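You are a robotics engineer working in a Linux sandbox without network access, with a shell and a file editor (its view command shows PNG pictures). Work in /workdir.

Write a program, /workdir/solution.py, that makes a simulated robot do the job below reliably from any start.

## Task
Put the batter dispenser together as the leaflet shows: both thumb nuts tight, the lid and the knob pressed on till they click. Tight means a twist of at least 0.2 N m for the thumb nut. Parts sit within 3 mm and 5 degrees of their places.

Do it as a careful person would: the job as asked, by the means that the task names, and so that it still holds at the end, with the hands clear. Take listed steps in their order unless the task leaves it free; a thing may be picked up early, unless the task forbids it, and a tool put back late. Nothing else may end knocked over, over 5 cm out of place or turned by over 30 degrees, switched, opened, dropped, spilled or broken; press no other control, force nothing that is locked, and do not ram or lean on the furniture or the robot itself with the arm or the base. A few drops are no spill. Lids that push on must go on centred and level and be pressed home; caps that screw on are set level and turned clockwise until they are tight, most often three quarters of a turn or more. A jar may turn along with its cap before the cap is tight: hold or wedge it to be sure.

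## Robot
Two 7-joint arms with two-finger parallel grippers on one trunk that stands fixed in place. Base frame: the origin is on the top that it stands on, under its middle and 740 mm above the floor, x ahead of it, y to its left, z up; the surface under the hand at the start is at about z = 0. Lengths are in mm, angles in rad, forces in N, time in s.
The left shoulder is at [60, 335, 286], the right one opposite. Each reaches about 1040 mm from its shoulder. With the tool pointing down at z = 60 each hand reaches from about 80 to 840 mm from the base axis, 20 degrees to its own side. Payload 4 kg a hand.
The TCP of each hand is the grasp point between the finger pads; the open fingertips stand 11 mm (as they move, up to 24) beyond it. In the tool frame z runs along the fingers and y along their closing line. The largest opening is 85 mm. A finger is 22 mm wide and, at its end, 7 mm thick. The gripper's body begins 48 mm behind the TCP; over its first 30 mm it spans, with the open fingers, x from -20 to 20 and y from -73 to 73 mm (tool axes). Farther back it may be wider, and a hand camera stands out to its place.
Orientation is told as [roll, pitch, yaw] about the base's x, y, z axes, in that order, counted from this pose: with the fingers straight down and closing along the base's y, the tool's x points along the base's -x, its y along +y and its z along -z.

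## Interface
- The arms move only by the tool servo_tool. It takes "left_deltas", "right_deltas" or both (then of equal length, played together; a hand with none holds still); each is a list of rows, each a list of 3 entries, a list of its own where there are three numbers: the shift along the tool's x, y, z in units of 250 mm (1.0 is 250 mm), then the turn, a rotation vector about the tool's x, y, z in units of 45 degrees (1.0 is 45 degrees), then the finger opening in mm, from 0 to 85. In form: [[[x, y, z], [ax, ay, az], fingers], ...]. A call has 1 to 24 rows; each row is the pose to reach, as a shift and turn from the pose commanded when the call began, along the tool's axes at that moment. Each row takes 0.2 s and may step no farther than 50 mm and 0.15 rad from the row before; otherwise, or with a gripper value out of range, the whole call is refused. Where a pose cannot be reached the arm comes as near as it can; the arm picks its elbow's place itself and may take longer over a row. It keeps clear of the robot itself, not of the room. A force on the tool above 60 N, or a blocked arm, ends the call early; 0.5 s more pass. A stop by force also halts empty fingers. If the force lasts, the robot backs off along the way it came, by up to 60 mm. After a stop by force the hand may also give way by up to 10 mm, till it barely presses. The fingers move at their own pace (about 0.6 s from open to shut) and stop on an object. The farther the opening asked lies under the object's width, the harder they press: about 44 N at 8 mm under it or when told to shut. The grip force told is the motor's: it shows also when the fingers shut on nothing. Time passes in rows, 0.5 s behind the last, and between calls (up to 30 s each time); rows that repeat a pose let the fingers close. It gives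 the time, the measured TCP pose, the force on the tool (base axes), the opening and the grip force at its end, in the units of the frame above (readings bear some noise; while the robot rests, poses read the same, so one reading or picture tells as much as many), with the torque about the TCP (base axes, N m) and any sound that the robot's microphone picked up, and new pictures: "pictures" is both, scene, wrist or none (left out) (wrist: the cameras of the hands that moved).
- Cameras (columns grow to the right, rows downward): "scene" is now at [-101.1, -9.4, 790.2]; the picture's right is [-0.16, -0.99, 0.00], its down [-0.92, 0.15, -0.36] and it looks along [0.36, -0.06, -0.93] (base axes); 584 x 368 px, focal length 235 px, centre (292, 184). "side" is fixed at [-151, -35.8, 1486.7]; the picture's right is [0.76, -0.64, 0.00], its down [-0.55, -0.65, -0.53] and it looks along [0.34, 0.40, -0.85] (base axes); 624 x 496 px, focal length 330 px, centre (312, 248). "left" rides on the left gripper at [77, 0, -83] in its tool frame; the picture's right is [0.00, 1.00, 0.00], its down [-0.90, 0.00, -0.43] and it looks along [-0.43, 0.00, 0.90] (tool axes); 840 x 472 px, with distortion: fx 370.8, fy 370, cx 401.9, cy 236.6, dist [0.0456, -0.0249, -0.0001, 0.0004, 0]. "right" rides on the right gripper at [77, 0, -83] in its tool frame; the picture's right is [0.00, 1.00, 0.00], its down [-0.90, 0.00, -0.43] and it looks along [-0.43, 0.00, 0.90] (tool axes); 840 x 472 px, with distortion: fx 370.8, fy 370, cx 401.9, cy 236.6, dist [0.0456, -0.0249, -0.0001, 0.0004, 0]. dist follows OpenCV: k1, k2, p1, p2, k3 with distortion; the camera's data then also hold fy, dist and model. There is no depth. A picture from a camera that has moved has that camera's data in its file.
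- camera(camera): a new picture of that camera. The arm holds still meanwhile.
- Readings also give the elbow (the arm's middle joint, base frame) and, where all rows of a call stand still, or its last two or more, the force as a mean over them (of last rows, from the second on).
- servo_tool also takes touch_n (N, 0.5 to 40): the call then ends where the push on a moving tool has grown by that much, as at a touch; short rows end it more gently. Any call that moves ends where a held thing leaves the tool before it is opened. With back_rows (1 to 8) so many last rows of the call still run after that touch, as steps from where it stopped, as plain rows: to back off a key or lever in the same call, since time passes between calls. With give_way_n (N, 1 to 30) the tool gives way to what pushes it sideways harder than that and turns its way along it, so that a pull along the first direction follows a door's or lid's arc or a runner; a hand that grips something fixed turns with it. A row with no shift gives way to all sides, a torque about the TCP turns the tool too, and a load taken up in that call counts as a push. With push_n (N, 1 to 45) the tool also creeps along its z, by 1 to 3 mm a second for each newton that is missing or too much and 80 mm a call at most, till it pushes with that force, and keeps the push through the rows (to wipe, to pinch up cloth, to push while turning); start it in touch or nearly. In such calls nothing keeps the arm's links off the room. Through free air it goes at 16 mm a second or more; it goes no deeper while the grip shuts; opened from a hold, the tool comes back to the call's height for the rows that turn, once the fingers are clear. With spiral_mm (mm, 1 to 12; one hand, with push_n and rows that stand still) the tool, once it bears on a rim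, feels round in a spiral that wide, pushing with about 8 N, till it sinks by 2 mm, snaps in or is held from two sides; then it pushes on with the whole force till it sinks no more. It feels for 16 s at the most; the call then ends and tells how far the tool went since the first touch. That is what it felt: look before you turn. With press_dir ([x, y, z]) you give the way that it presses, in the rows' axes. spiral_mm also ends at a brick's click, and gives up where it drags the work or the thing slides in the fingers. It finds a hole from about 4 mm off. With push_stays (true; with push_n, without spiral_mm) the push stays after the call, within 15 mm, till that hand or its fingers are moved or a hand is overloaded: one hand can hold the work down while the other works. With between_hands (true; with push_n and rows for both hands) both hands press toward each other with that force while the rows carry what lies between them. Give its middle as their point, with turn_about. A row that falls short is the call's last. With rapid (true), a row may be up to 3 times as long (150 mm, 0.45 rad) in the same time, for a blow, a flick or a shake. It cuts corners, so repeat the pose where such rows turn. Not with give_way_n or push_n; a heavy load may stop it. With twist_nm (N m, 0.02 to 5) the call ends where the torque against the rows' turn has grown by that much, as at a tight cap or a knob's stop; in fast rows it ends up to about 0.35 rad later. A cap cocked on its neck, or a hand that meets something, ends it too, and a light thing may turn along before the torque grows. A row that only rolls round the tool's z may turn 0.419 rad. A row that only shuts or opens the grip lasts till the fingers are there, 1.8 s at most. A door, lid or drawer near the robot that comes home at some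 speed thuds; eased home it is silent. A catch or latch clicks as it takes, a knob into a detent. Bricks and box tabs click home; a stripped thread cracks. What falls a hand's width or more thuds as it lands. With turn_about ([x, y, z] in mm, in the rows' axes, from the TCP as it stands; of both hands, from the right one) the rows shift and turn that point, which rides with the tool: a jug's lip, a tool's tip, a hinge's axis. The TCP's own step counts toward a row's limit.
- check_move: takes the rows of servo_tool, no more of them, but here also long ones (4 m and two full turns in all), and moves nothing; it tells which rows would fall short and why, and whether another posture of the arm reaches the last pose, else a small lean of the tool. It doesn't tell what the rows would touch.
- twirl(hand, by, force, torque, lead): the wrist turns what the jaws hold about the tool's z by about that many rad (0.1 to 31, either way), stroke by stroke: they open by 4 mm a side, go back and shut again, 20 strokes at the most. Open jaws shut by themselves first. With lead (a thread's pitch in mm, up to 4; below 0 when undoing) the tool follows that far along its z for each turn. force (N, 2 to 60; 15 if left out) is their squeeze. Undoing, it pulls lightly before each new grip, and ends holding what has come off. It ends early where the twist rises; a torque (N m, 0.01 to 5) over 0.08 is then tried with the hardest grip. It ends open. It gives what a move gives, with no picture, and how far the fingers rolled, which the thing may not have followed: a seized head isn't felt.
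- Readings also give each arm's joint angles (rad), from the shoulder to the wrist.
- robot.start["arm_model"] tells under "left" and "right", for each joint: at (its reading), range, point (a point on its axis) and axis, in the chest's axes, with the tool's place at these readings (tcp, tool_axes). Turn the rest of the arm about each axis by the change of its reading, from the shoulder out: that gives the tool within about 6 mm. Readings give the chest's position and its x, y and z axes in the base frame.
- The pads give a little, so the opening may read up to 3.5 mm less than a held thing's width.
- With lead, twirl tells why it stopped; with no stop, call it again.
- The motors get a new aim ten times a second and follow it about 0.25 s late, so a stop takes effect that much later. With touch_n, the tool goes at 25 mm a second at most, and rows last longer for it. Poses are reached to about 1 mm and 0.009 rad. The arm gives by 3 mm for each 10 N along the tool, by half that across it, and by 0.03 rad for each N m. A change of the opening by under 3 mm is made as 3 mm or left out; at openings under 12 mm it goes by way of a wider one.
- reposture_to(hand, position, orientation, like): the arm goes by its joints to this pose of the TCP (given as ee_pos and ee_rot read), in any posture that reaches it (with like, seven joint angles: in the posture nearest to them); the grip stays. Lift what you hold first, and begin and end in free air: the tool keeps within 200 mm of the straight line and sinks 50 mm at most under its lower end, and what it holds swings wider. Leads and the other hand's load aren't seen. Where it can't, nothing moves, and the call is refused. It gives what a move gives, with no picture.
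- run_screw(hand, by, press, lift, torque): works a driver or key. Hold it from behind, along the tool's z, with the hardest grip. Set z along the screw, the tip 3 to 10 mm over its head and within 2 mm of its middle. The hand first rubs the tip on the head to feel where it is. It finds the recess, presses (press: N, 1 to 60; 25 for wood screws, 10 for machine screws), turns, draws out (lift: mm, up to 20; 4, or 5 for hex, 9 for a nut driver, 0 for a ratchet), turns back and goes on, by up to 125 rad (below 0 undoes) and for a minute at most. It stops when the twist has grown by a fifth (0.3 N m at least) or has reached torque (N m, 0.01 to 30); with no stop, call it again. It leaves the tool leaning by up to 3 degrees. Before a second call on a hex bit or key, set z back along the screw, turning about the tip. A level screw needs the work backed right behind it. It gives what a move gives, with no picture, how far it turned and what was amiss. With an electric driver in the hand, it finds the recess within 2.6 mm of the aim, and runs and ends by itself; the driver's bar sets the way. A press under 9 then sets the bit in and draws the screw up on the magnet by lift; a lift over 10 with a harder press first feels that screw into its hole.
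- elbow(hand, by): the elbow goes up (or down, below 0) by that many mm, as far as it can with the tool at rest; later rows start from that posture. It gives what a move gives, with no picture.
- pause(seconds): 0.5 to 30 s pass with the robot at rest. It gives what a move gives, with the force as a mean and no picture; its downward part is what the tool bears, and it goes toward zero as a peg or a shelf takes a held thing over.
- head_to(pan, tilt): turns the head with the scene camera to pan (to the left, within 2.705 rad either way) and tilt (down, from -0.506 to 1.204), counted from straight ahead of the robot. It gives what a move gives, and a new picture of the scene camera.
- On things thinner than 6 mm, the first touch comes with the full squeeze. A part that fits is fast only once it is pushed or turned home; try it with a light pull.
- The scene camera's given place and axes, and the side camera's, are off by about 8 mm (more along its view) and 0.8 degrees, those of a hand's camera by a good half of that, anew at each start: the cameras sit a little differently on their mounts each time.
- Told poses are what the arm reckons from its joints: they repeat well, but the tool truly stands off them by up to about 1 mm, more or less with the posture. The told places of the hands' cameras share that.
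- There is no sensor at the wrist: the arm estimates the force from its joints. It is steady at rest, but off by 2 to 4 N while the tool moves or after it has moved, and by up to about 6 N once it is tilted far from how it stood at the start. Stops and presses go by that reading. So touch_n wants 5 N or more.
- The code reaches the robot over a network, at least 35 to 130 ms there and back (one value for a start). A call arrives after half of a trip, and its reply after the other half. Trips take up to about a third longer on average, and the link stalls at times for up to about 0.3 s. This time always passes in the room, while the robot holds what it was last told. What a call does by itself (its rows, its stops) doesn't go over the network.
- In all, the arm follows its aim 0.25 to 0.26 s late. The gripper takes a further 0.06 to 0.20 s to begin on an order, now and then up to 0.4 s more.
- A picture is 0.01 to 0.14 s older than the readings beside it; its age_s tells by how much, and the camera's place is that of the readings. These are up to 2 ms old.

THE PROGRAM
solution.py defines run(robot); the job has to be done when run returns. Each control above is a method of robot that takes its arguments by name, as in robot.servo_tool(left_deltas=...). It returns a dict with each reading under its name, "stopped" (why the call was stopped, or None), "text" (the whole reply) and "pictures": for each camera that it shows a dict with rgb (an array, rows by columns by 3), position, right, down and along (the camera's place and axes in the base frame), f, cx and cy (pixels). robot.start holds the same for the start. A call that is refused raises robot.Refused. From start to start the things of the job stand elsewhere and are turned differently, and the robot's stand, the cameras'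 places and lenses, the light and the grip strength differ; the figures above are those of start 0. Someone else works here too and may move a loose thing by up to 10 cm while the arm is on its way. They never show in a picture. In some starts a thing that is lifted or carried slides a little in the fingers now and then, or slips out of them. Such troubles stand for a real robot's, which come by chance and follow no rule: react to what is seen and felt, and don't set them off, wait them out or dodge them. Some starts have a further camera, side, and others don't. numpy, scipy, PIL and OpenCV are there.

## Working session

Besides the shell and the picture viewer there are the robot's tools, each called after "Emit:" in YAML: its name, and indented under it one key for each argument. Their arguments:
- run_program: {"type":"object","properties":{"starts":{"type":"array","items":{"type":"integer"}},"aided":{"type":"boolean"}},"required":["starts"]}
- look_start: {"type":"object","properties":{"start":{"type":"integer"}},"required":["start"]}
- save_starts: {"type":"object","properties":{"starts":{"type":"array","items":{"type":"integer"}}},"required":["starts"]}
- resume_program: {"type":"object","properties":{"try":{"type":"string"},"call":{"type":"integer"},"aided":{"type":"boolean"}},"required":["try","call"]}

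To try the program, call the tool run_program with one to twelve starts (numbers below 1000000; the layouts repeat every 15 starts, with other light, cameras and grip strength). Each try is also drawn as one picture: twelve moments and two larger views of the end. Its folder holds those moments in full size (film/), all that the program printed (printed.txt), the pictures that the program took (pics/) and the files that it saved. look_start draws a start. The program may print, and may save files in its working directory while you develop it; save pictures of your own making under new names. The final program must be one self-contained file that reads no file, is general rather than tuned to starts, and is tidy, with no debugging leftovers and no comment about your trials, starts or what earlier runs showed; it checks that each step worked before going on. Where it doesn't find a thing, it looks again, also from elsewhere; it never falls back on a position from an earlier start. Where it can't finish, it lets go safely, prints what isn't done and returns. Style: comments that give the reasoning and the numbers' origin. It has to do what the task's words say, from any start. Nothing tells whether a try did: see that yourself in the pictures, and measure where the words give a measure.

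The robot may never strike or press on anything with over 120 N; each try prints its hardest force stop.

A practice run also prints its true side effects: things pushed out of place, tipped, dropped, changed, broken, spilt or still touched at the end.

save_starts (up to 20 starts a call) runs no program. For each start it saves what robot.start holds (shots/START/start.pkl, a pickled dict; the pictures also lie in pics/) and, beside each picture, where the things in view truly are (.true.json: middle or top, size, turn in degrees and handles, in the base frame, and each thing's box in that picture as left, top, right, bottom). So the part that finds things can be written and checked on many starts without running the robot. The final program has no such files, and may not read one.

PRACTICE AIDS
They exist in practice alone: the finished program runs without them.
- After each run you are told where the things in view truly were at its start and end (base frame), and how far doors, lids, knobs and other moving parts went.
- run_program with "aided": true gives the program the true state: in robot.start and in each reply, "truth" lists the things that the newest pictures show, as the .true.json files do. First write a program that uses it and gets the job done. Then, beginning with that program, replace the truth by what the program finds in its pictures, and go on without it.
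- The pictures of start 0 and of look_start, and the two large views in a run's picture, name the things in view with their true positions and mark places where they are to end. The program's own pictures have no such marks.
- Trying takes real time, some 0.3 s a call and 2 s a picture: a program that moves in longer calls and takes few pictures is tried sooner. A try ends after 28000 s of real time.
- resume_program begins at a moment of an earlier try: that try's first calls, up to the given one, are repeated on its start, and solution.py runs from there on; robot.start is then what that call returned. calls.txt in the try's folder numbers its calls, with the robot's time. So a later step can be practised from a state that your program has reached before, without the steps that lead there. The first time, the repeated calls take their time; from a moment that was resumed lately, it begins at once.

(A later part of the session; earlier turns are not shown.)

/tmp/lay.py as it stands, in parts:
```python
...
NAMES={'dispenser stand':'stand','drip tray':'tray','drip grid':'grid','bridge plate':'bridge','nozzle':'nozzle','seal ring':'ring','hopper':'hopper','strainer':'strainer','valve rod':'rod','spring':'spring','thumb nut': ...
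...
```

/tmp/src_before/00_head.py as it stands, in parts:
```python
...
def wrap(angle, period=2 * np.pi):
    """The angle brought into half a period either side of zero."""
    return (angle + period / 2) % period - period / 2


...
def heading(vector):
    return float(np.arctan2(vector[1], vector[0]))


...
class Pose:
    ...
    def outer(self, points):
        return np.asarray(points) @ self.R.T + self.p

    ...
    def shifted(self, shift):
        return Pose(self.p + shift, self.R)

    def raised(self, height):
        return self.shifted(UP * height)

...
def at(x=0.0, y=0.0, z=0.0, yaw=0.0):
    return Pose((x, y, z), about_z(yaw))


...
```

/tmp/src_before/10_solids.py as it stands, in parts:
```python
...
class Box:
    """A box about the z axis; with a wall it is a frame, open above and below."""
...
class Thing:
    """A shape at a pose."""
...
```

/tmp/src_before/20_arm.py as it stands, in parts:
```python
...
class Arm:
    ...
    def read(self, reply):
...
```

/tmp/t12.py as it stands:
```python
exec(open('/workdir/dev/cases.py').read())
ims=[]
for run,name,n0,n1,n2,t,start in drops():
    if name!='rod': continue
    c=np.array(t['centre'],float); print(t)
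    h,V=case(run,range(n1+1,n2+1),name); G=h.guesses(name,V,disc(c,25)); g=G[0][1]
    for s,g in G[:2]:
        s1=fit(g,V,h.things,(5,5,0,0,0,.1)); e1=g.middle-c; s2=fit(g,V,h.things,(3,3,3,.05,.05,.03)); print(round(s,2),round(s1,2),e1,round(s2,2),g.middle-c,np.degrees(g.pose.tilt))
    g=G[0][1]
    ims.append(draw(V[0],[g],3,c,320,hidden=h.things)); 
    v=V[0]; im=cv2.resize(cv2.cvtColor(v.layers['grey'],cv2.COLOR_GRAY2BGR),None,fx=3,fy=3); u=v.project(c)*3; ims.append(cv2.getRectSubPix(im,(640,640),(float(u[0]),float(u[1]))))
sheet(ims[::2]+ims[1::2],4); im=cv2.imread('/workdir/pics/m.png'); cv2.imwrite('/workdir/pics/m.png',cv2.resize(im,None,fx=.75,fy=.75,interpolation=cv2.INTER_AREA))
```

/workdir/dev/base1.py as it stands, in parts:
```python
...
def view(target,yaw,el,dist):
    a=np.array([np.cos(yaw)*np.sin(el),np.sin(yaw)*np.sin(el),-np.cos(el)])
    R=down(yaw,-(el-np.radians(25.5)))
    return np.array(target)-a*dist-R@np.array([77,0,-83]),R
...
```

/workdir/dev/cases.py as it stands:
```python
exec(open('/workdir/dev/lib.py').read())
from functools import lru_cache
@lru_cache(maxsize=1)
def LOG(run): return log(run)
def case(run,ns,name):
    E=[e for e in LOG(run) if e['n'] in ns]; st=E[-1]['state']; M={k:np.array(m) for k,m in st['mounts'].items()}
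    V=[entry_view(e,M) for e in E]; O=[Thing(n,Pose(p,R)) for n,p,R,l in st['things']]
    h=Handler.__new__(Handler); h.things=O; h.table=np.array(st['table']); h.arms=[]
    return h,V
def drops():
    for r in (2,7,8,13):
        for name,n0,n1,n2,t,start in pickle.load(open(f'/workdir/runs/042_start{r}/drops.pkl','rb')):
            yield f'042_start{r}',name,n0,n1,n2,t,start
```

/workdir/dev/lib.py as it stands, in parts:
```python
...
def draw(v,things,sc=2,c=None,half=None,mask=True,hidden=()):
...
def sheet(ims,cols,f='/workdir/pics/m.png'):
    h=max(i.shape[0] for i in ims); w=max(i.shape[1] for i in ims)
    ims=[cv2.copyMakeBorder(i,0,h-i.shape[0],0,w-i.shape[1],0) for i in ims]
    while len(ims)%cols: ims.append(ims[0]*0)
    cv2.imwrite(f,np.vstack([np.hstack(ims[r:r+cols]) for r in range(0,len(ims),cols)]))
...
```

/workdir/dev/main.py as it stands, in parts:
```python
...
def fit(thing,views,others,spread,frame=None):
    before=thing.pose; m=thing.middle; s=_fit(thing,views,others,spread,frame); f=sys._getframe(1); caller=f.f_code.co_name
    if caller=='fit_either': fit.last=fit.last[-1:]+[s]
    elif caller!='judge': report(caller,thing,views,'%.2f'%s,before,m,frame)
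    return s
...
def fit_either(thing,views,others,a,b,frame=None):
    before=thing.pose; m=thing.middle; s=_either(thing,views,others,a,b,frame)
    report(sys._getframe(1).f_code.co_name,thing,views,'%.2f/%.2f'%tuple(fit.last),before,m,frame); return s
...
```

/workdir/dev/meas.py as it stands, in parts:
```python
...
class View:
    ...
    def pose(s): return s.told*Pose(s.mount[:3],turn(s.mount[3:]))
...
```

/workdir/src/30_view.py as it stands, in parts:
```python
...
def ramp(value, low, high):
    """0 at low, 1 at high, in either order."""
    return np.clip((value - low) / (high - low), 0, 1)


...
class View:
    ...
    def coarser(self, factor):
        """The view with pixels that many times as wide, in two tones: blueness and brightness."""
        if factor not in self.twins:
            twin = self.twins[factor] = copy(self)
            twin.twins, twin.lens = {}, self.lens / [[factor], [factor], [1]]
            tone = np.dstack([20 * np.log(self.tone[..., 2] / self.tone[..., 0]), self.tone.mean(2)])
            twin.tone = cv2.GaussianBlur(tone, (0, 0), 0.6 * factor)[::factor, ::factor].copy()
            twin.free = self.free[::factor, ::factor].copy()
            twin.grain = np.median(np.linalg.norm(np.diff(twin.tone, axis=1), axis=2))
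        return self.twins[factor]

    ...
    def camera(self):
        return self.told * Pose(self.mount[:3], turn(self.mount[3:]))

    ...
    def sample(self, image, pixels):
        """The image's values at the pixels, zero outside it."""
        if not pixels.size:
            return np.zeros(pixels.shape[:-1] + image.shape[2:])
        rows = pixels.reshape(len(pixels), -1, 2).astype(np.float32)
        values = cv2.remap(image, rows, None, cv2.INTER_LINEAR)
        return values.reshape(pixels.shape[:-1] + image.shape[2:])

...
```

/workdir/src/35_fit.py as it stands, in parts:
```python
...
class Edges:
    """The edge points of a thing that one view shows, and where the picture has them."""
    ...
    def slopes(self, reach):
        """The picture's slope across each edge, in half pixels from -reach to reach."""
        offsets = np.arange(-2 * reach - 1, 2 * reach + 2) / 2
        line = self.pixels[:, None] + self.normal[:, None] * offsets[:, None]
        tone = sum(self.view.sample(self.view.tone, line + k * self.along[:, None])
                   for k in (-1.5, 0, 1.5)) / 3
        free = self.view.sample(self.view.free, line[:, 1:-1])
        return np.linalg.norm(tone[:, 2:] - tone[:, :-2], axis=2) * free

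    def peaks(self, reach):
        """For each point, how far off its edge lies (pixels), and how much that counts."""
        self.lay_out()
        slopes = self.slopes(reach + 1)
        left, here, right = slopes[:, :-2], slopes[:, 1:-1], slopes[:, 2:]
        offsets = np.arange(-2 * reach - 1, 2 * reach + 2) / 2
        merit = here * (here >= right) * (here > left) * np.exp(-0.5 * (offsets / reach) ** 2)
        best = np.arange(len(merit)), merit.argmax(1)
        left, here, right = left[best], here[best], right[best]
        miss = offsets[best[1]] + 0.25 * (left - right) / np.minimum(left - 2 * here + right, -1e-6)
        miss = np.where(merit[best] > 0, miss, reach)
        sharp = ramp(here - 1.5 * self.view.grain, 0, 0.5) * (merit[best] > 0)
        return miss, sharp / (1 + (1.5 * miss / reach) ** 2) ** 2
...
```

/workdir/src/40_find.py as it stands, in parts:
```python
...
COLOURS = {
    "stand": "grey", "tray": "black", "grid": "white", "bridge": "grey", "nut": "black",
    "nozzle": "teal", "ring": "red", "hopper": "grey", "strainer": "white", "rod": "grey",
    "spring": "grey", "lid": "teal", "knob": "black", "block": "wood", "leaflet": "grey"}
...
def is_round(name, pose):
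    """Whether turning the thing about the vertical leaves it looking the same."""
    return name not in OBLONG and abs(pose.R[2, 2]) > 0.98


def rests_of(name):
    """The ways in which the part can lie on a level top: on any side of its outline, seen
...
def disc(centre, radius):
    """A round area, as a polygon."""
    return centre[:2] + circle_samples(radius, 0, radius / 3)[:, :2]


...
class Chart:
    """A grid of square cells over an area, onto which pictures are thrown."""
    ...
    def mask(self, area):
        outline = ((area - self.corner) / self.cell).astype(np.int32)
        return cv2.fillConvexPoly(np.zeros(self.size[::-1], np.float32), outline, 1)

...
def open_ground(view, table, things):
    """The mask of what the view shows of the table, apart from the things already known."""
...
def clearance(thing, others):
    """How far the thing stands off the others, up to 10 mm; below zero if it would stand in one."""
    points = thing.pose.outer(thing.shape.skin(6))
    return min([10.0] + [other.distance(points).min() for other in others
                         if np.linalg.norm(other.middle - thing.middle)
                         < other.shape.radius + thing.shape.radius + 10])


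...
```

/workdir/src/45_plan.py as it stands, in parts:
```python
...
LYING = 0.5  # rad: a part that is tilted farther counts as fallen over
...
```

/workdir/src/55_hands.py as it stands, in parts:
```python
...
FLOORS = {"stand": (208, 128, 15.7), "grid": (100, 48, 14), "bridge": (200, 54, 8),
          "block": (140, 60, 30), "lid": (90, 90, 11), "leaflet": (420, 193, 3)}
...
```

View /workdir/pics/m.png

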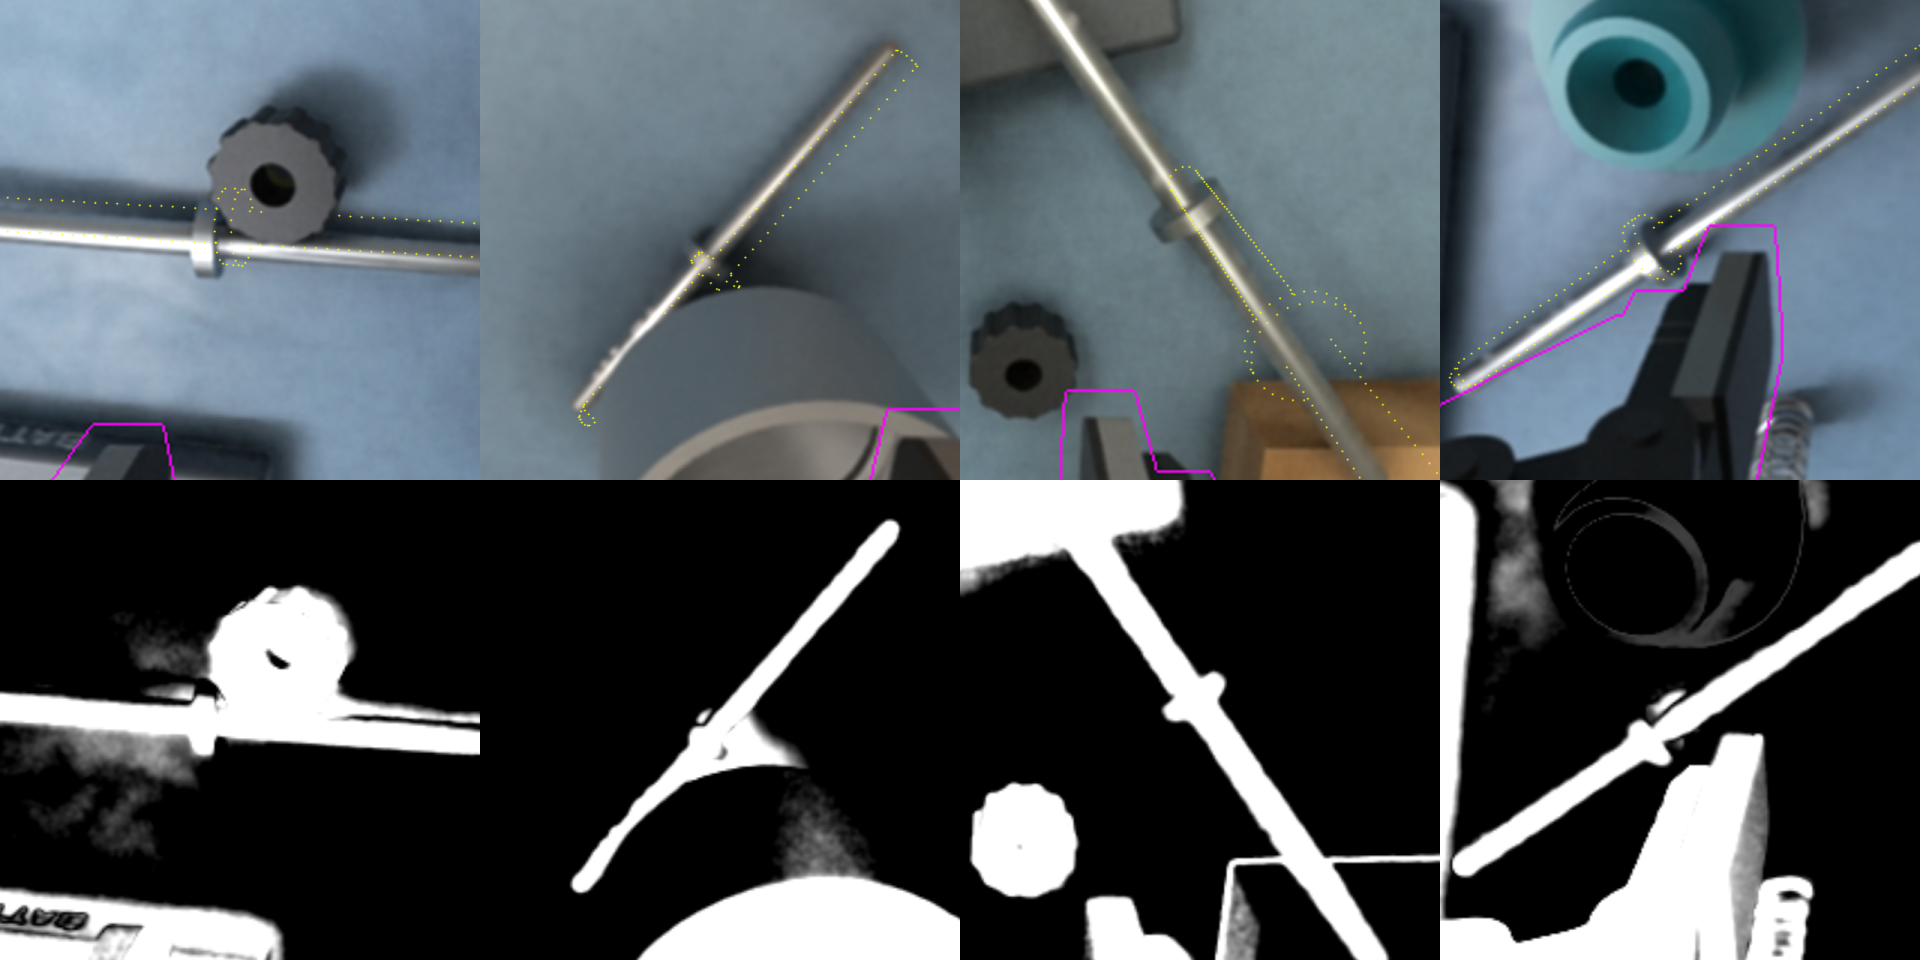

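```bash
cd /workdir; cp -r src /tmp/src_before_close; python - <<'E'
p='src/35_fit.py'; s=open(p).read()
s=s.replace('''        tone = sum(self.view.sample(self.view.tone, line + k * self.along[:, None])
                   for k in (-1.5, 0, 1.5)) / 3
        free = self.view.sample(self.view.free, line[:, 1:-1])
        return np.linalg.norm(tone[:, 2:] - tone[:, :-2], axis=2) * free
''','''        free = self.view.sample(self.view.free, line[:, 1:-1])

        def across(image):
            tone = sum(self.view.sample(image, line + k * self.along[:, None])
                       for k in (-1.5, 0, 1.5)) / 3
            return np.linalg.norm(np.atleast_3d(tone[:, 2:] - tone[:, :-2]), axis=2) * free

        slopes = across(self.view.tone)
        if self.thing.name in ("rod", "spring") and self.thing.pose.tilt > LYING:
            # Thin steel that lies down shows a glint and a shadow beside its outline. So where
            # the table's colour ends, that alone counts.
            outline = across(self.view.layers["table"]) / 40
            slopes = np.where(outline.max(1, keepdims=True) > 0.7, outline, slopes)
        return slopes
''')
open(p,'w').write(s)
p='src/30_view.py'; s=open(p).read()
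s=s.replace('''            twin.free = self.free[::factor, ::factor].copy()
''','''            twin.layers = {"table": shrunk(self.layers["table"])}
            twin.free = self.free[::factor, ::factor].copy()
''')
s=s.replace('''            twin.tone = cv2.GaussianBlur(tone, (0, 0), 0.6 * factor)[::factor, ::factor].copy()
''','''            twin.tone = shrunk(tone)
''')
s=s.replace('''        if factor not in self.twins:
''','''        def shrunk(image):
            return cv2.GaussianBlur(image, (0, 0), 0.6 * factor)[::factor, ::factor].copy()

        if factor not in self.twins:
''')
s=s.replace('''        values = cv2.remap(image, rows, None, cv2.INTER_LINEAR)
''','''        values = cv2.remap(image, rows, None, cv2.INTER_LINEAR).astype(np.float32)
''')
open(p,'w').write(s)
E
python /tmp/t12.py
```

```text
{'name': 'valve rod', 'centre': [403.0, -33.0, 8.0], 'size': [16.0, 16.0, 144.0], 'yaw': -53.0, 'tilt': 87, 'foot_top_z': [-7.0, 23.0]}
0.44 0.53 [-1.36 -0.06 -0.36] 0.53 [-1.14 -0.11  0.08] 87.56365592042977
0.43 0.43 [ 9.39  9.35 -0.36] 0.47 [ 9.43  9.62 -0.7 ] 88.18055795453655
{'name': 'valve rod', 'centre': [274.0, 38.0, 8.0], 'size': [16.0, 16.0, 144.0], 'yaw': -154.0, 'tilt': 87, 'foot_top_z': [-6.0, 21.0]}
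0.57 0.59 [-0.52 -0.56 -0.36] 0.61 [-0.22 -0.6   0.62] 86.31596090291254
0.43 0.43 [ 0.59 -3.44 -0.36] 0.53 [-0.03 -1.05  0.67] 92.37699783967382
{'name': 'valve rod', 'centre': [356.0, 51.0, 27.0], 'size': [16.0, 16.0, 144.0], 'yaw': -173.0, 'tilt': 96, 'foot_top_z': [9.0, 45.0]}
0.15 0.16 [ 4.51  1.72 45.  ] 0.18 [ 4.79  1.56 46.29] 0.44284720229993735
0.06 0.16 [-1.2   8.83 45.  ] 0.2 [-1.06  6.99 47.36] 1.4766868252212972
{'name': 'valve rod', 'centre': [360.0, 68.0, 8.0], 'size': [16.0, 16.0, 144.0], 'yaw': 3.0, 'tilt': 87, 'foot_top_z': [-6.0, 22.0]}
0.55 0.53 [ 0.28 -0.14 -0.36] 0.55 [ 0.22 -0.45 -0.54] 86.02418795665506
0.52 0.48 [ 0.17  3.46 -0.36] 0.52 [ 0.22  1.18 -0.44] 89.43641011009365
```

View /workdir/pics/m.png

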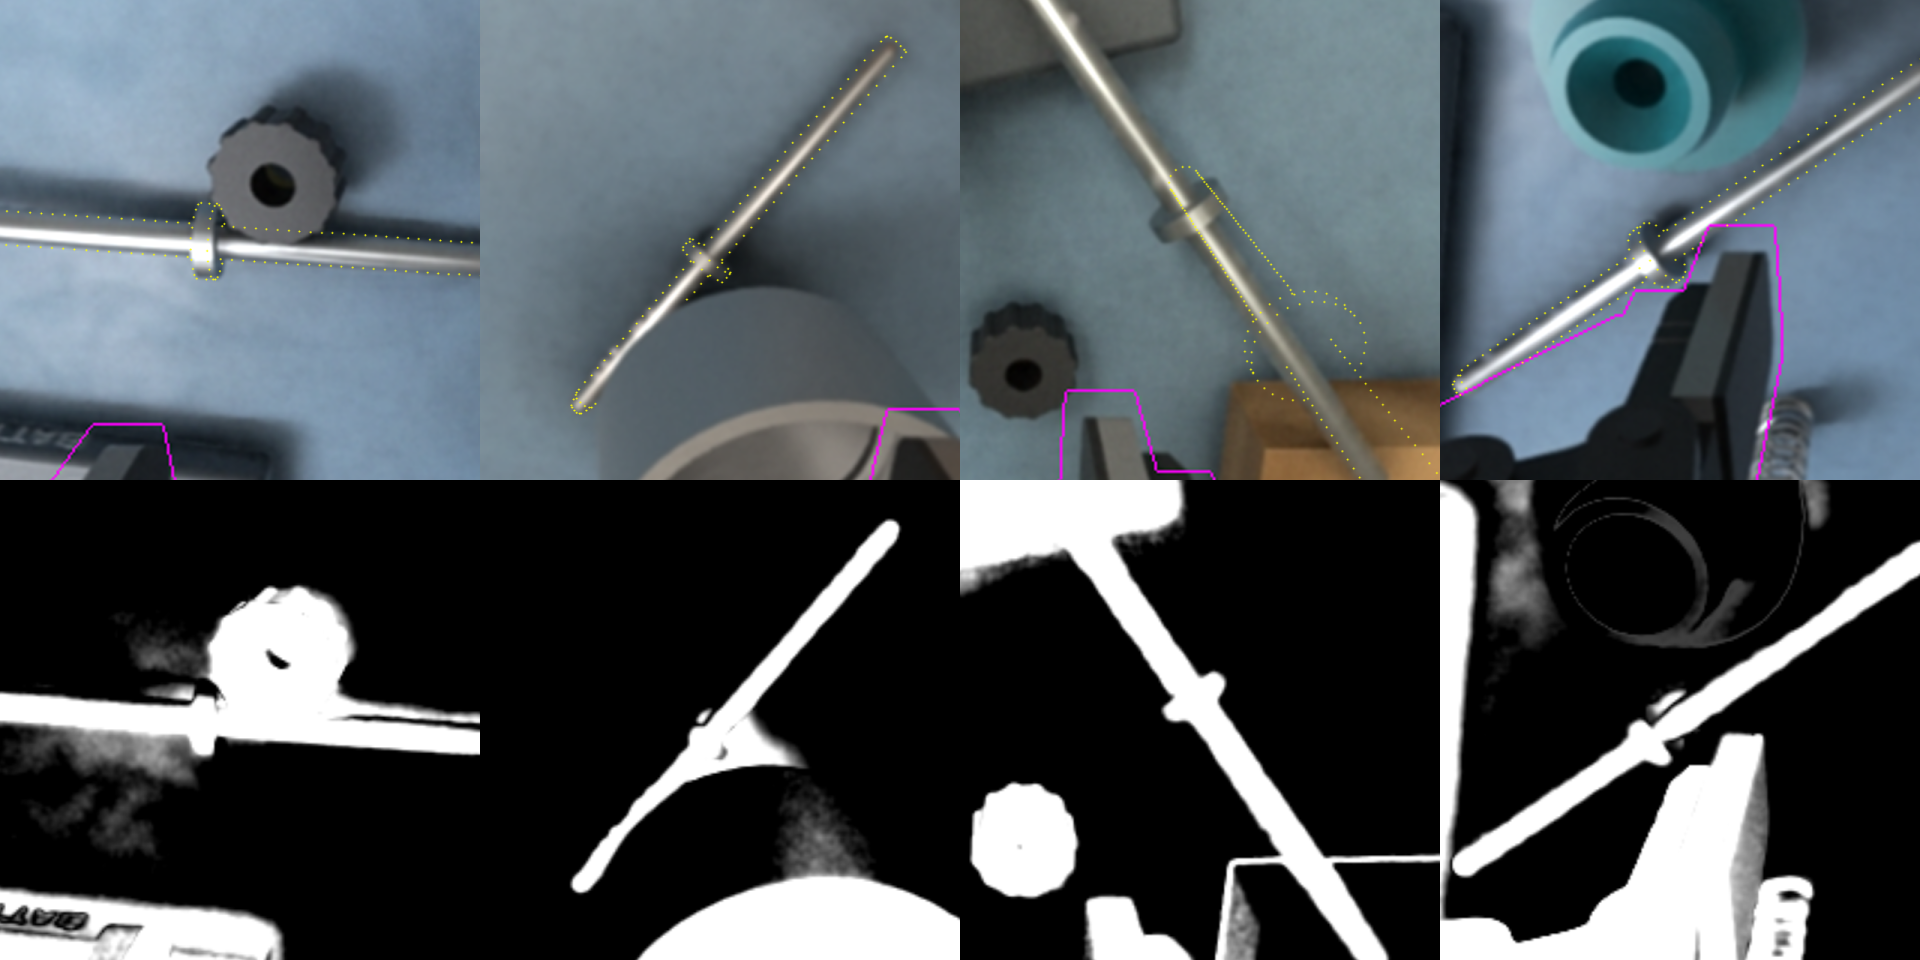

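```bash
cd /workdir; cat > /tmp/ident.py <<'E'
def candidates2(thing, rest, views, masks, area, count, sectors=1):
    name, shape = thing.name, thing.shape
    chart = Chart(area, shape.radius, max(2.0, shape.radius / 30))
    rest = rest.shifted(-rest.outer(shape.middle) * (1, 1, 0))
    corners = rest.outer(shape.corners)
    wide = np.hypot(*corners[:, :2].T)
    height = corners[wide > 0.97 * wide.max(), 2].max() if rest.tilt < LYING or rest.tilt>3 else rest.outer(shape.middle)[2]
    colour = chart.colour(views, masks, COLOURS[name], height)
    half = int(wide.max() / chart.cell) + 7
    yaws = np.zeros(1) if is_round(name, rest) else np.linspace(0, np.pi, 30, endpoint=False)
    found = []
    for sector in np.array_split(yaws, min(sectors, len(yaws))):
        merits = []
        for yaw in sector:
            body = np.zeros((2 * half + 1,) * 2, np.float32)
            for solid in shape.solids:
                outline = (at(yaw=yaw) * rest * solid.place).outer(solid.corners())[:, :2]
                outline = np.rint(outline / chart.cell + half).astype(np.int32)
                cv2.fillConvexPoly(body, cv2.convexHull(outline), 1)
            halo = cv2.dilate(body, None, iterations=5) - cv2.dilate(body, None)
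            merits.append(cv2.filter2D(colour, -1, body / body.sum() - halo / halo.sum()))
        best = np.max(merits, 0) * chart.mask(area)
        for _ in range(count):
            if best.max() < 0.1: break
            row, column = np.unravel_index(best.argmax(), best.shape)
            yaw = sector[np.argmax([merit[row, column] for merit in merits])]
            x, y = chart.corner + chart.cell * np.array([column, row])
            ends = (0, np.pi) if name in ("block", "leaflet") or 0.2 < rest.tilt < 3 else (0,)
            found += [(float(best.max()), at(x, y, 0, yaw + end) * rest) for end in ends]
            cv2.circle(best, (int(column), int(row)), int(max(15, wide.max() / 2) / chart.cell), 0, -1)
    return found

def identify(h,name,views,area,extra=()):
    others=h.others(); found=[]; floors=[(None,0,area)]
    for floor in others:
        if floor.name in FLOORS:
            length, width, height = FLOORS[floor.name]
            top = floor.pose.outer(Box(length, width, 0, height).corners()[:4])
            size, common = cv2.intersectConvexConvex(np.float32(top[:, :2]), np.float32(area))
            if size > 100: floors.append((floor,top[0,2],common[:,0]))
    for floor,z,ar in floors:
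        beside=[t for t in others if t is not floor]; masks=[open_ground(v,h.table,beside) for v in views]
        rests=[r.raised(z) for r in rests_of(name)]
        if name=='rod' and not floor: rests+=[rests[1].raised(dz) for dz in (10,20,30)]
        for rest in rests:
            for merit,pose in candidates2(Thing(name),rest,views,masks,ar,1,10):
                t=Thing(name,pose); spin=0 if is_round(name,pose) else .17; reach=max(6,t.shape.radius/6)
                s=fit(t,views,others,(reach,reach,0.5,0,0,spin))
                found.append([s,merit,t,beside])
    found.sort(key=lambda f:-f[0]*ramp(f[1],0,.3)); out=[]
    for s,merit,t,beside in found[:8]:
        s2=fit_either(t,views,others,(2,2,.5,0,0,.03),(6,6,8,.2,.2,.1))
        E=[Edges(v,t,others) for v in views]
        out.append((s2*ramp(merit,0,.3),s,s2,merit,clearance(t,others),np.mean([e.share for e in E]),t))
    return sorted(out,key=lambda f:-f[0])
E
cat > /tmp/t13.py <<'E'
exec(open('/workdir/dev/cases.py').read()); exec(open('/tmp/ident.py').read())
ims=[]
def show(G,c): 
    return ' '.join('[%.2f s%.2f/%.2f m%.2f c%.0f v%.1f t%d e%.1f]'%(g[0],g[1],g[2],g[3],g[4],g[5],np.degrees(g[-1].pose.tilt),np.linalg.norm(g[-1].middle-c)) for g in G)
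def distinct(G):
    out=[]
    for g in G:
        if all(np.linalg.norm(g[-1].pose.R[:,2]-o[-1].pose.R[:,2])>.2 or np.linalg.norm(g[-1].middle-o[-1].middle)>3 for o in out): out.append(g)
    return out
C=[(run,name,range(n1+1,n2+1),t) for run,name,n0,n1,n2,t,start in drops() if name not in('ring','strainer')]
for run,ns,c in(('041',(353,354),None),('041',(355,356),(446,231,28)),('040',(367,368),None),('041',(322,323),None)):
    t=[t for e in LOG(run) if e['n'] in ns for t in e['truth'] if NAMES.get(t['name'])=='nut' and t['centre'][2]<70]
    C.append((run,'nut',ns,dict(centre=c,tilt=-1) if c else t[-1]))
for run,name,ns,t in C:
    if len(sys.argv)>1 and name not in sys.argv[1:]: continue
    c=np.array(t['centre'],float)
    h,V=case(run,ns,name); t0=time.time(); G=distinct(identify(h,name,V,disc(c+(7,-5,0),25)))
    print(run[4:],name,t['tilt'],show(G[:3],c),'%.0fs'%(time.time()-t0),flush=True)
    if abs(t['tilt'])>0 and G:
        for v in V: ims.append(cv2.resize(draw(v,[G[0][-1]],2,c,int(max(60,2*1.3*G[0][-1].shape.radius*370/np.linalg.norm(v.camera.p-c))),hidden=h.things),(240,240)))
sheet(ims,8)
E
python /tmp/t13.py
```

```text
start2 spring 90 [0.88 s0.72/0.88 m0.65 c10 v0.9 t92 e1.0] [0.88 s0.72/0.88 m0.65 c10 v0.9 t87 e1.0] 1s
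start2 rod 87 [0.58 s0.32/0.58 m0.65 c-2 v1.0 t87 e1.2] [0.44 s0.43/0.44 m0.72 c5 v1.0 t86 e13.4] [0.40 s0.40/0.40 m0.30 c5 v1.0 t86 e16.9] 4s
start2 nut 0 [0.63 s0.62/0.63 m0.88 c10 v1.0 t0 e1.2] [0.37 s0.37/0.37 m0.90 c10 v1.0 t53 e3.1] [0.36 s0.36/0.36 m0.90 c10 v1.0 t53 e3.6] 1s
start2 nut 50 [0.65 s0.42/0.65 m0.88 c6 v1.0 t50 e0.6] [0.43 s0.41/0.43 m0.88 c6 v1.0 t53 e3.1] [0.39 s0.39/0.39 m0.85 c5 v1.0 t89 e3.0] 2s
start2 hopper 64 [0.65 s0.17/0.65 m0.61 c10 v1.0 t64 e1.0] [0.12 s0.12/0.12 m0.63 c1 v0.9 t88 e26.7] [0.12 s0.12/0.12 m0.65 c10 v0.9 t88 e27.6] 6s
start7 knob 0 [0.73 s0.73/0.73 m0.91 c10 v1.0 t0 e0.9] [0.43 s0.26/0.43 m0.88 c10 v1.0 t167 e13.2] [0.26 s0.27/0.26 m0.79 c10 v1.0 t89 e2.2] 2s
start7 spring 0 [0.84 s0.80/0.84 m0.83 c10 v1.0 t0 e0.9] [0.57 s0.55/0.57 m0.77 c10 v0.8 t89 e14.7] [0.55 s0.55/0.55 m0.77 c10 v0.8 t89 e14.7] 1s
start7 rod 87 [0.64 s0.32/0.64 m0.42 c3 v0.8 t86 e1.0] [0.59 s0.32/0.59 m0.31 c3 v0.8 t92 e1.1] [0.46 s0.33/0.46 m0.35 c-2 v0.7 t75 e10.9] 4s
start7 nut 90 [0.67 s0.67/0.67 m0.93 c10 v1.0 t89 e1.0] [0.42 s0.39/0.42 m0.79 c10 v1.0 t53 e2.3] [0.39 s0.39/0.39 m0.89 c10 v1.0 t89 e4.5] 2s
start7 nut 0 [0.65 s0.65/0.65 m0.93 c10 v1.0 t0 e1.0] [0.40 s0.38/0.40 m0.93 c10 v1.0 t53 e2.5] [0.35 s0.35/0.35 m0.93 c10 v1.0 t53 e2.2] 2s
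start7 nozzle 0 [0.61 s0.60/0.61 m0.86 c10 v1.0 t0 e0.7] [0.33 s0.29/0.33 m0.88 c10 v1.0 t179 e1.7] [0.22 s0.22/0.22 m0.76 c10 v1.0 t55 e10.7] 5s
start7 hopper 64 [0.63 s0.63/0.63 m0.81 c7 v1.0 t64 e1.0] [0.15 s0.15/0.15 m0.80 c10 v1.0 t179 e20.2] [0.15 s0.15/0.15 m0.72 c10 v1.0 t88 e31.6] 6s
start8 knob 0 [0.77 s0.77/0.77 m0.94 c10 v1.0 t0 e1.1] [0.28 s0.28/0.28 m0.86 c10 v1.0 t89 e0.8] [0.27 s0.27/0.27 m0.83 c10 v1.0 t89 e0.7] 2s
start8 spring 0 [0.80 s0.80/0.80 m0.78 c10 v1.0 t0 e0.9] [0.51 s0.42/0.51 m0.57 c10 v1.0 t100 e21.2] [0.51 s0.42/0.51 m0.57 c10 v1.0 t79 e21.3] 1s
start8 rod 96 [0.53 s0.41/0.53 m0.37 c-2 v1.0 t82 e14.5] [0.43 s0.36/0.48 m0.27 c-8 v0.8 t84 e18.7] [0.40 s0.32/0.44 m0.27 c-8 v0.7 t96 e16.3] 2s
start8 nut 90 [0.68 s0.68/0.68 m0.81 c10 v1.0 t89 e1.8] [0.48 s0.44/0.48 m0.81 c10 v1.0 t89 e7.0] [0.43 s0.42/0.43 m0.72 c10 v1.0 t53 e4.2] 2s
start8 nozzle 55 [0.54 s0.21/0.54 m0.81 c10 v1.0 t54 e0.7] [0.36 s0.21/0.36 m0.84 c10 v1.0 t125 e1.7] [0.20 s0.20/0.20 m0.82 c10 v1.0 t0 e9.6] 5s
start8 hopper 65 [0.70 s0.31/0.70 m0.68 c1 v1.0 t64 e1.1] [0.16 s0.16/0.16 m0.69 c-2 v1.0 t64 e24.0] [0.16 s0.15/0.16 m0.71 c-2 v1.0 t88 e4.4] 7s
start13 knob 180 [0.73 s0.72/0.73 m0.91 c10 v1.0 t179 e0.5] [0.61 s0.33/0.61 m0.72 c10 v1.0 t1 e12.3] [0.30 s0.29/0.30 m0.74 c10 v1.0 t89 e6.3] 2s
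start13 spring 0 [0.88 s0.87/0.88 m0.80 c10 v1.0 t0 e1.4] [0.57 s0.43/0.57 m0.61 c10 v1.0 t109 e18.3] [0.55 s0.41/0.55 m0.63 c10 v1.0 t70 e18.5] 1s
start13 rod 87 [0.66 s0.54/0.66 m0.62 c10 v1.0 t85 e0.7] [0.58 s0.28/0.58 m0.55 c10 v1.0 t87 e5.5] [0.57 s0.36/0.57 m0.62 c4 v0.9 t88 e10.5] 3s
start13 nut 0 [0.59 s0.58/0.59 m0.84 c6 v1.0 t0 e0.9] [0.38 s0.35/0.38 m0.85 c6 v1.0 t89 e3.5] [0.37 s0.36/0.37 m0.86 c5 v1.0 t53 e2.8] 2s
start13 nut 0 [0.60 s0.60/0.60 m0.84 c10 v1.0 t0 e0.9] [0.40 s0.38/0.40 m0.89 c10 v1.0 t53 e2.3] [0.38 s0.37/0.38 m0.88 c10 v1.0 t53 e2.7] 2s
start13 nozzle 0 [0.60 s0.60/0.60 m0.85 c10 v1.0 t0 e1.4] [0.34 s0.32/0.34 m0.86 c10 v1.0 t180 e2.0] [0.24 s0.24/0.24 m0.80 c7 v1.0 t55 e9.2] 6s
start13 hopper 89 [0.16 s0.16/0.16 m0.60 c-7 v0.9 t64 e34.4] [0.15 s0.15/0.15 m0.60 c6 v0.9 t88 e38.0] [0.14 s0.14/0.14 m0.70 c10 v0.9 t88 e15.1] 7s
 nut 90 [0.60 s0.60/0.60 m0.76 c10 v1.0 t89 e1.4] [0.44 s0.45/0.44 m0.76 c10 v1.0 t89 e6.6] [0.42 s0.39/0.42 m0.69 c10 v1.0 t53 e4.8] 2s
 nut -1 [0.46 s0.47/0.46 m0.62 c-6 v0.3 t53 e7.4] [0.31 s0.32/0.31 m0.63 c-8 v0.2 t54 e11.7] [0.30 s0.38/0.30 m0.64 c-0 v0.7 t89 e23.3] 2s
 nut 50 [0.55 s0.55/0.55 m0.86 c2 v1.0 t53 e0.7] [0.42 s0.31/0.42 m0.86 c1 v1.0 t10 e3.1] [0.41 s0.39/0.41 m0.86 c1 v1.0 t53 e2.9] 1s
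 nut 180 [0.54 s0.53/0.54 m0.39 c10 v1.0 t179 e1.8] [0.37 s0.35/0.37 m0.40 c10 v1.0 t53 e3.4] [0.37 s0.34/0.37 m0.41 c10 v1.0 t89 e3.4] 2s
```

View /workdir/pics/m.png

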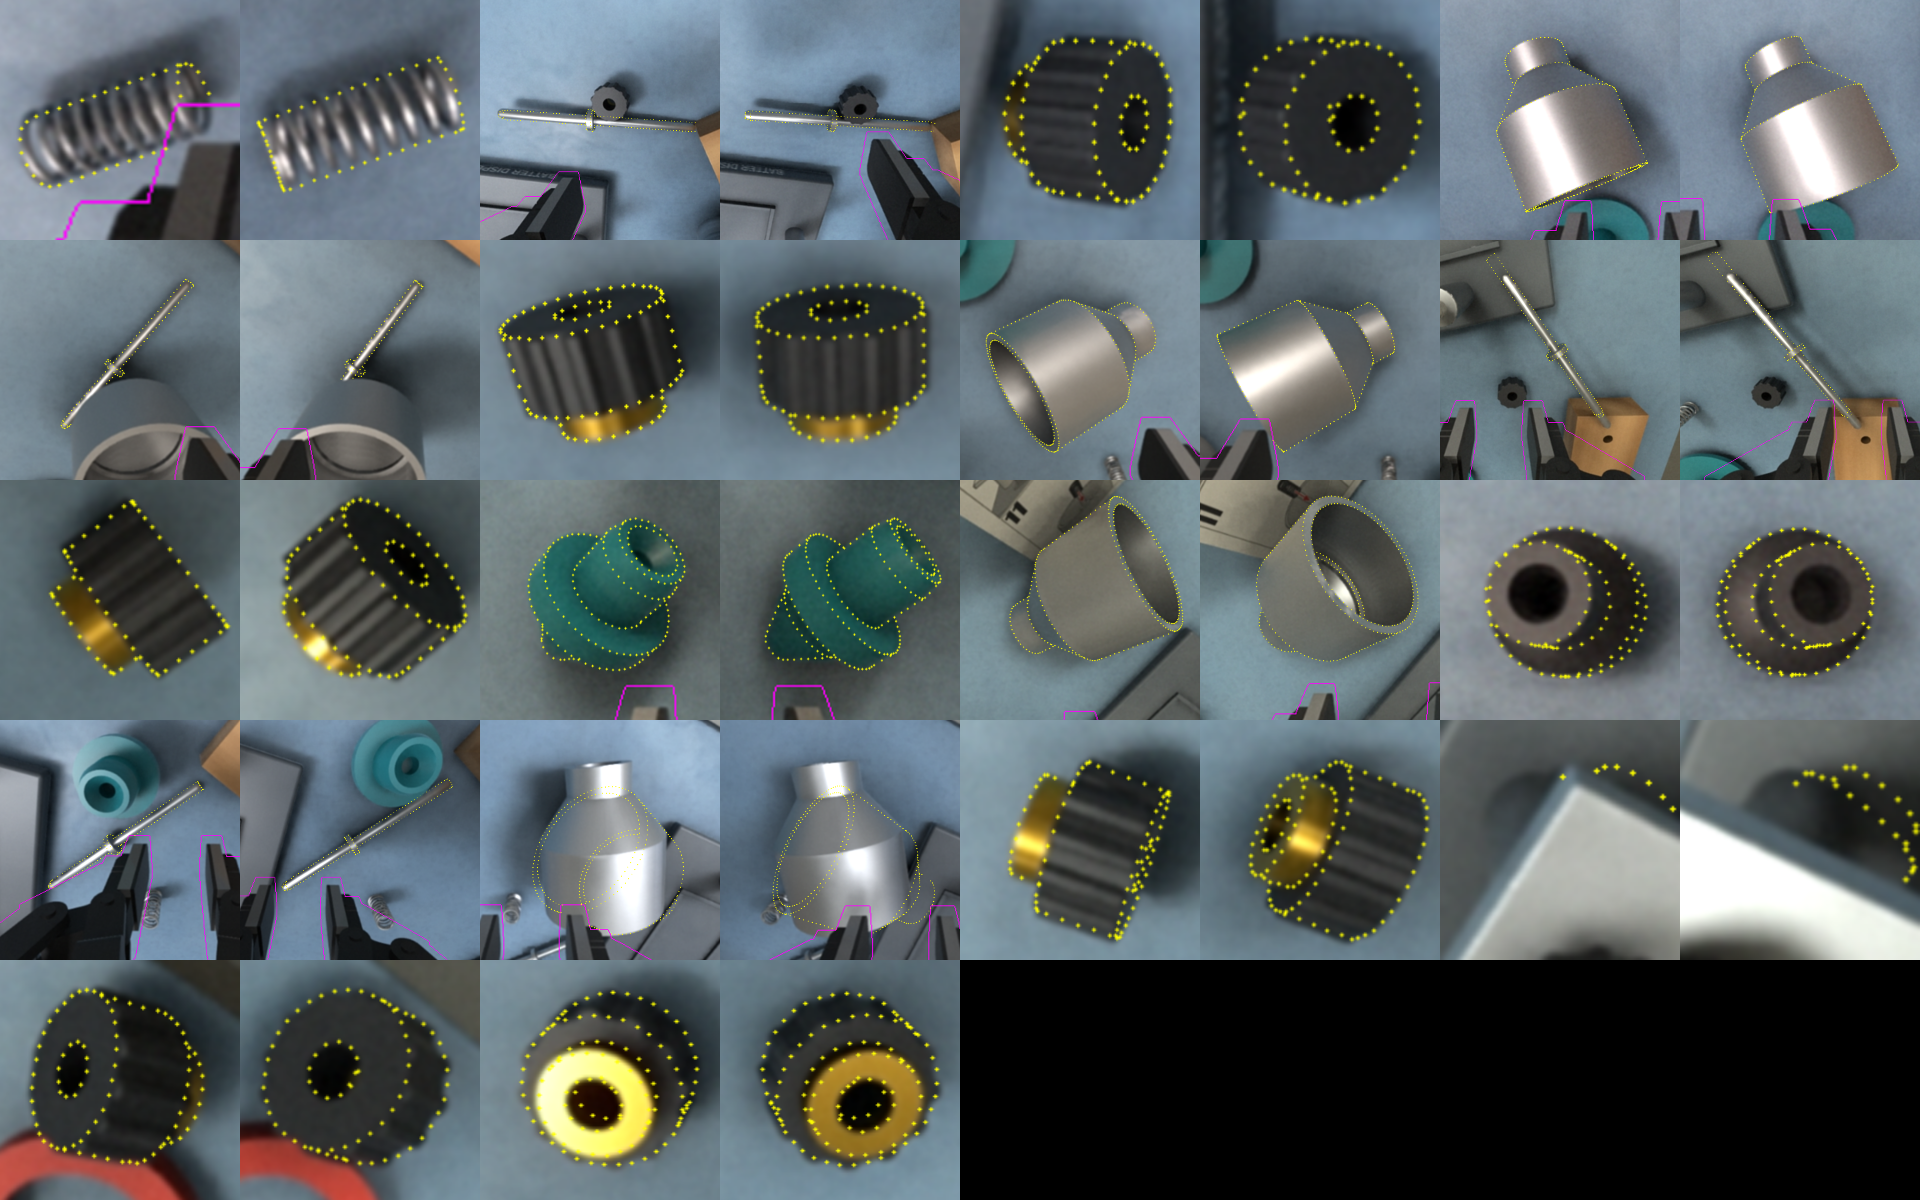

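```bash
cd /workdir; cat > /tmp/t14.py <<'E'
exec(open('/workdir/dev/cases.py').read()); exec(open('/tmp/ident.py').read())
for run,name,n0,n1,n2,t,start in drops():
    if name!='hopper': continue
    c=np.array(t['centre'],float); h,V=case(run,range(n1+1,n2+1),name); O=h.things
    rest=min(rests_of(name),key=lambda r:abs(np.degrees(r.tilt)-t['tilt'])); best=[]
    for yaw in np.arange(0,6.28,.15):
        g=Thing(name,at(yaw=yaw)*rest); g.pose=g.pose.shifted((c-g.middle)*(1,1,0)); best.append((fit(g,V,O,(3,3,1,0,0,.1)),g))
    s,g=max(best,key=lambda b:b[0]); s=fit(g,V,O,(2,2,2,.05,.05,.05)); print(run,t['tilt'],round(s,2),g.middle-c,np.degrees(g.pose.tilt),[round(Edges(v,g,O).share,2) for v in V], clearance(g,O))
    masks=[open_ground(v,h.table,O) for v in V]
    for m,p in candidates2(Thing(name),rest,V,masks,disc(c+(7,-5,0),25),1,10):
        x=Thing(name,p); d=np.degrees(wrap(heading(p.R[:,2])-heading(g.pose.R[:,2])))
        if abs(d)<25: print('   ',round(m,2),round(d),x.middle-g.middle,[ (round(fit(x,V,O,(11,11,.5,0,0,.17)),2),round(np.linalg.norm(x.middle-g.middle))) for k in range(3)])
E
python /tmp/t14.py
```

```text
042_start2 64 0.65 [-0.33 -0.9  -0.18] 64.64421728182866 [np.float64(1.0), np.float64(0.96)] 10.0
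    0.68 -17 [ 0.11 -2.05 -0.22] [(0.61, 0), (0.62, 0), (0.62, 0)]
    0.73 -5 [-2.11 -2.05 -0.22] [(0.62, 0), (0.62, 0), (0.62, 0)]
    0.71 7 [-2.11  0.17 -0.22] [(0.62, 0), (0.62, 0), (0.62, 0)]
    0.61 25 [-13.22  -4.27  -0.22] [(0.17, 1), (0.62, 0), (0.62, 0)]
042_start7 64 0.66 [-0.27  0.39 -0.8 ] 64.84146970406944 [np.float64(1.0), np.float64(0.98)] 6.344809060402152
    0.69 -7 [ -2.17 -14.46   0.41] [(0.63, 0), (0.63, 0), (0.63, 0)]
    0.81 11 [ 0.05 -7.79  0.41] [(0.63, 0), (0.63, 0), (0.63, 0)]
    0.81 17 [ 0.05 -7.79  0.41] [(0.63, 0), (0.63, 0), (0.63, 0)]
042_start8 65 0.74 [0.84 0.21 0.51] 64.58867207040934 [np.float64(1.0), np.float64(1.0)] 1.405840174376289
    0.67 -22 [23.39  7.95  0.1 ] [(0.09, 13), (0.29, 0), (0.7, 0)]
    0.68 2 [21.16 10.17  0.1 ] [(0.42, 1), (0.7, 0), (0.7, 0)]
042_start13 89 0.59 [0.42 0.06 0.24] 89.08703547149523 [np.float64(0.96), np.float64(0.96)] 5.327920287686002
    0.64 -16 [ 21.58 -14.12  -0.22] [(0.1, 23), (0.1, 23), (0.1, 23)]
    0.62 2 [ 23.8  -11.9   -0.22] [(0.09, 27), (0.09, 28), (0.09, 28)]
```

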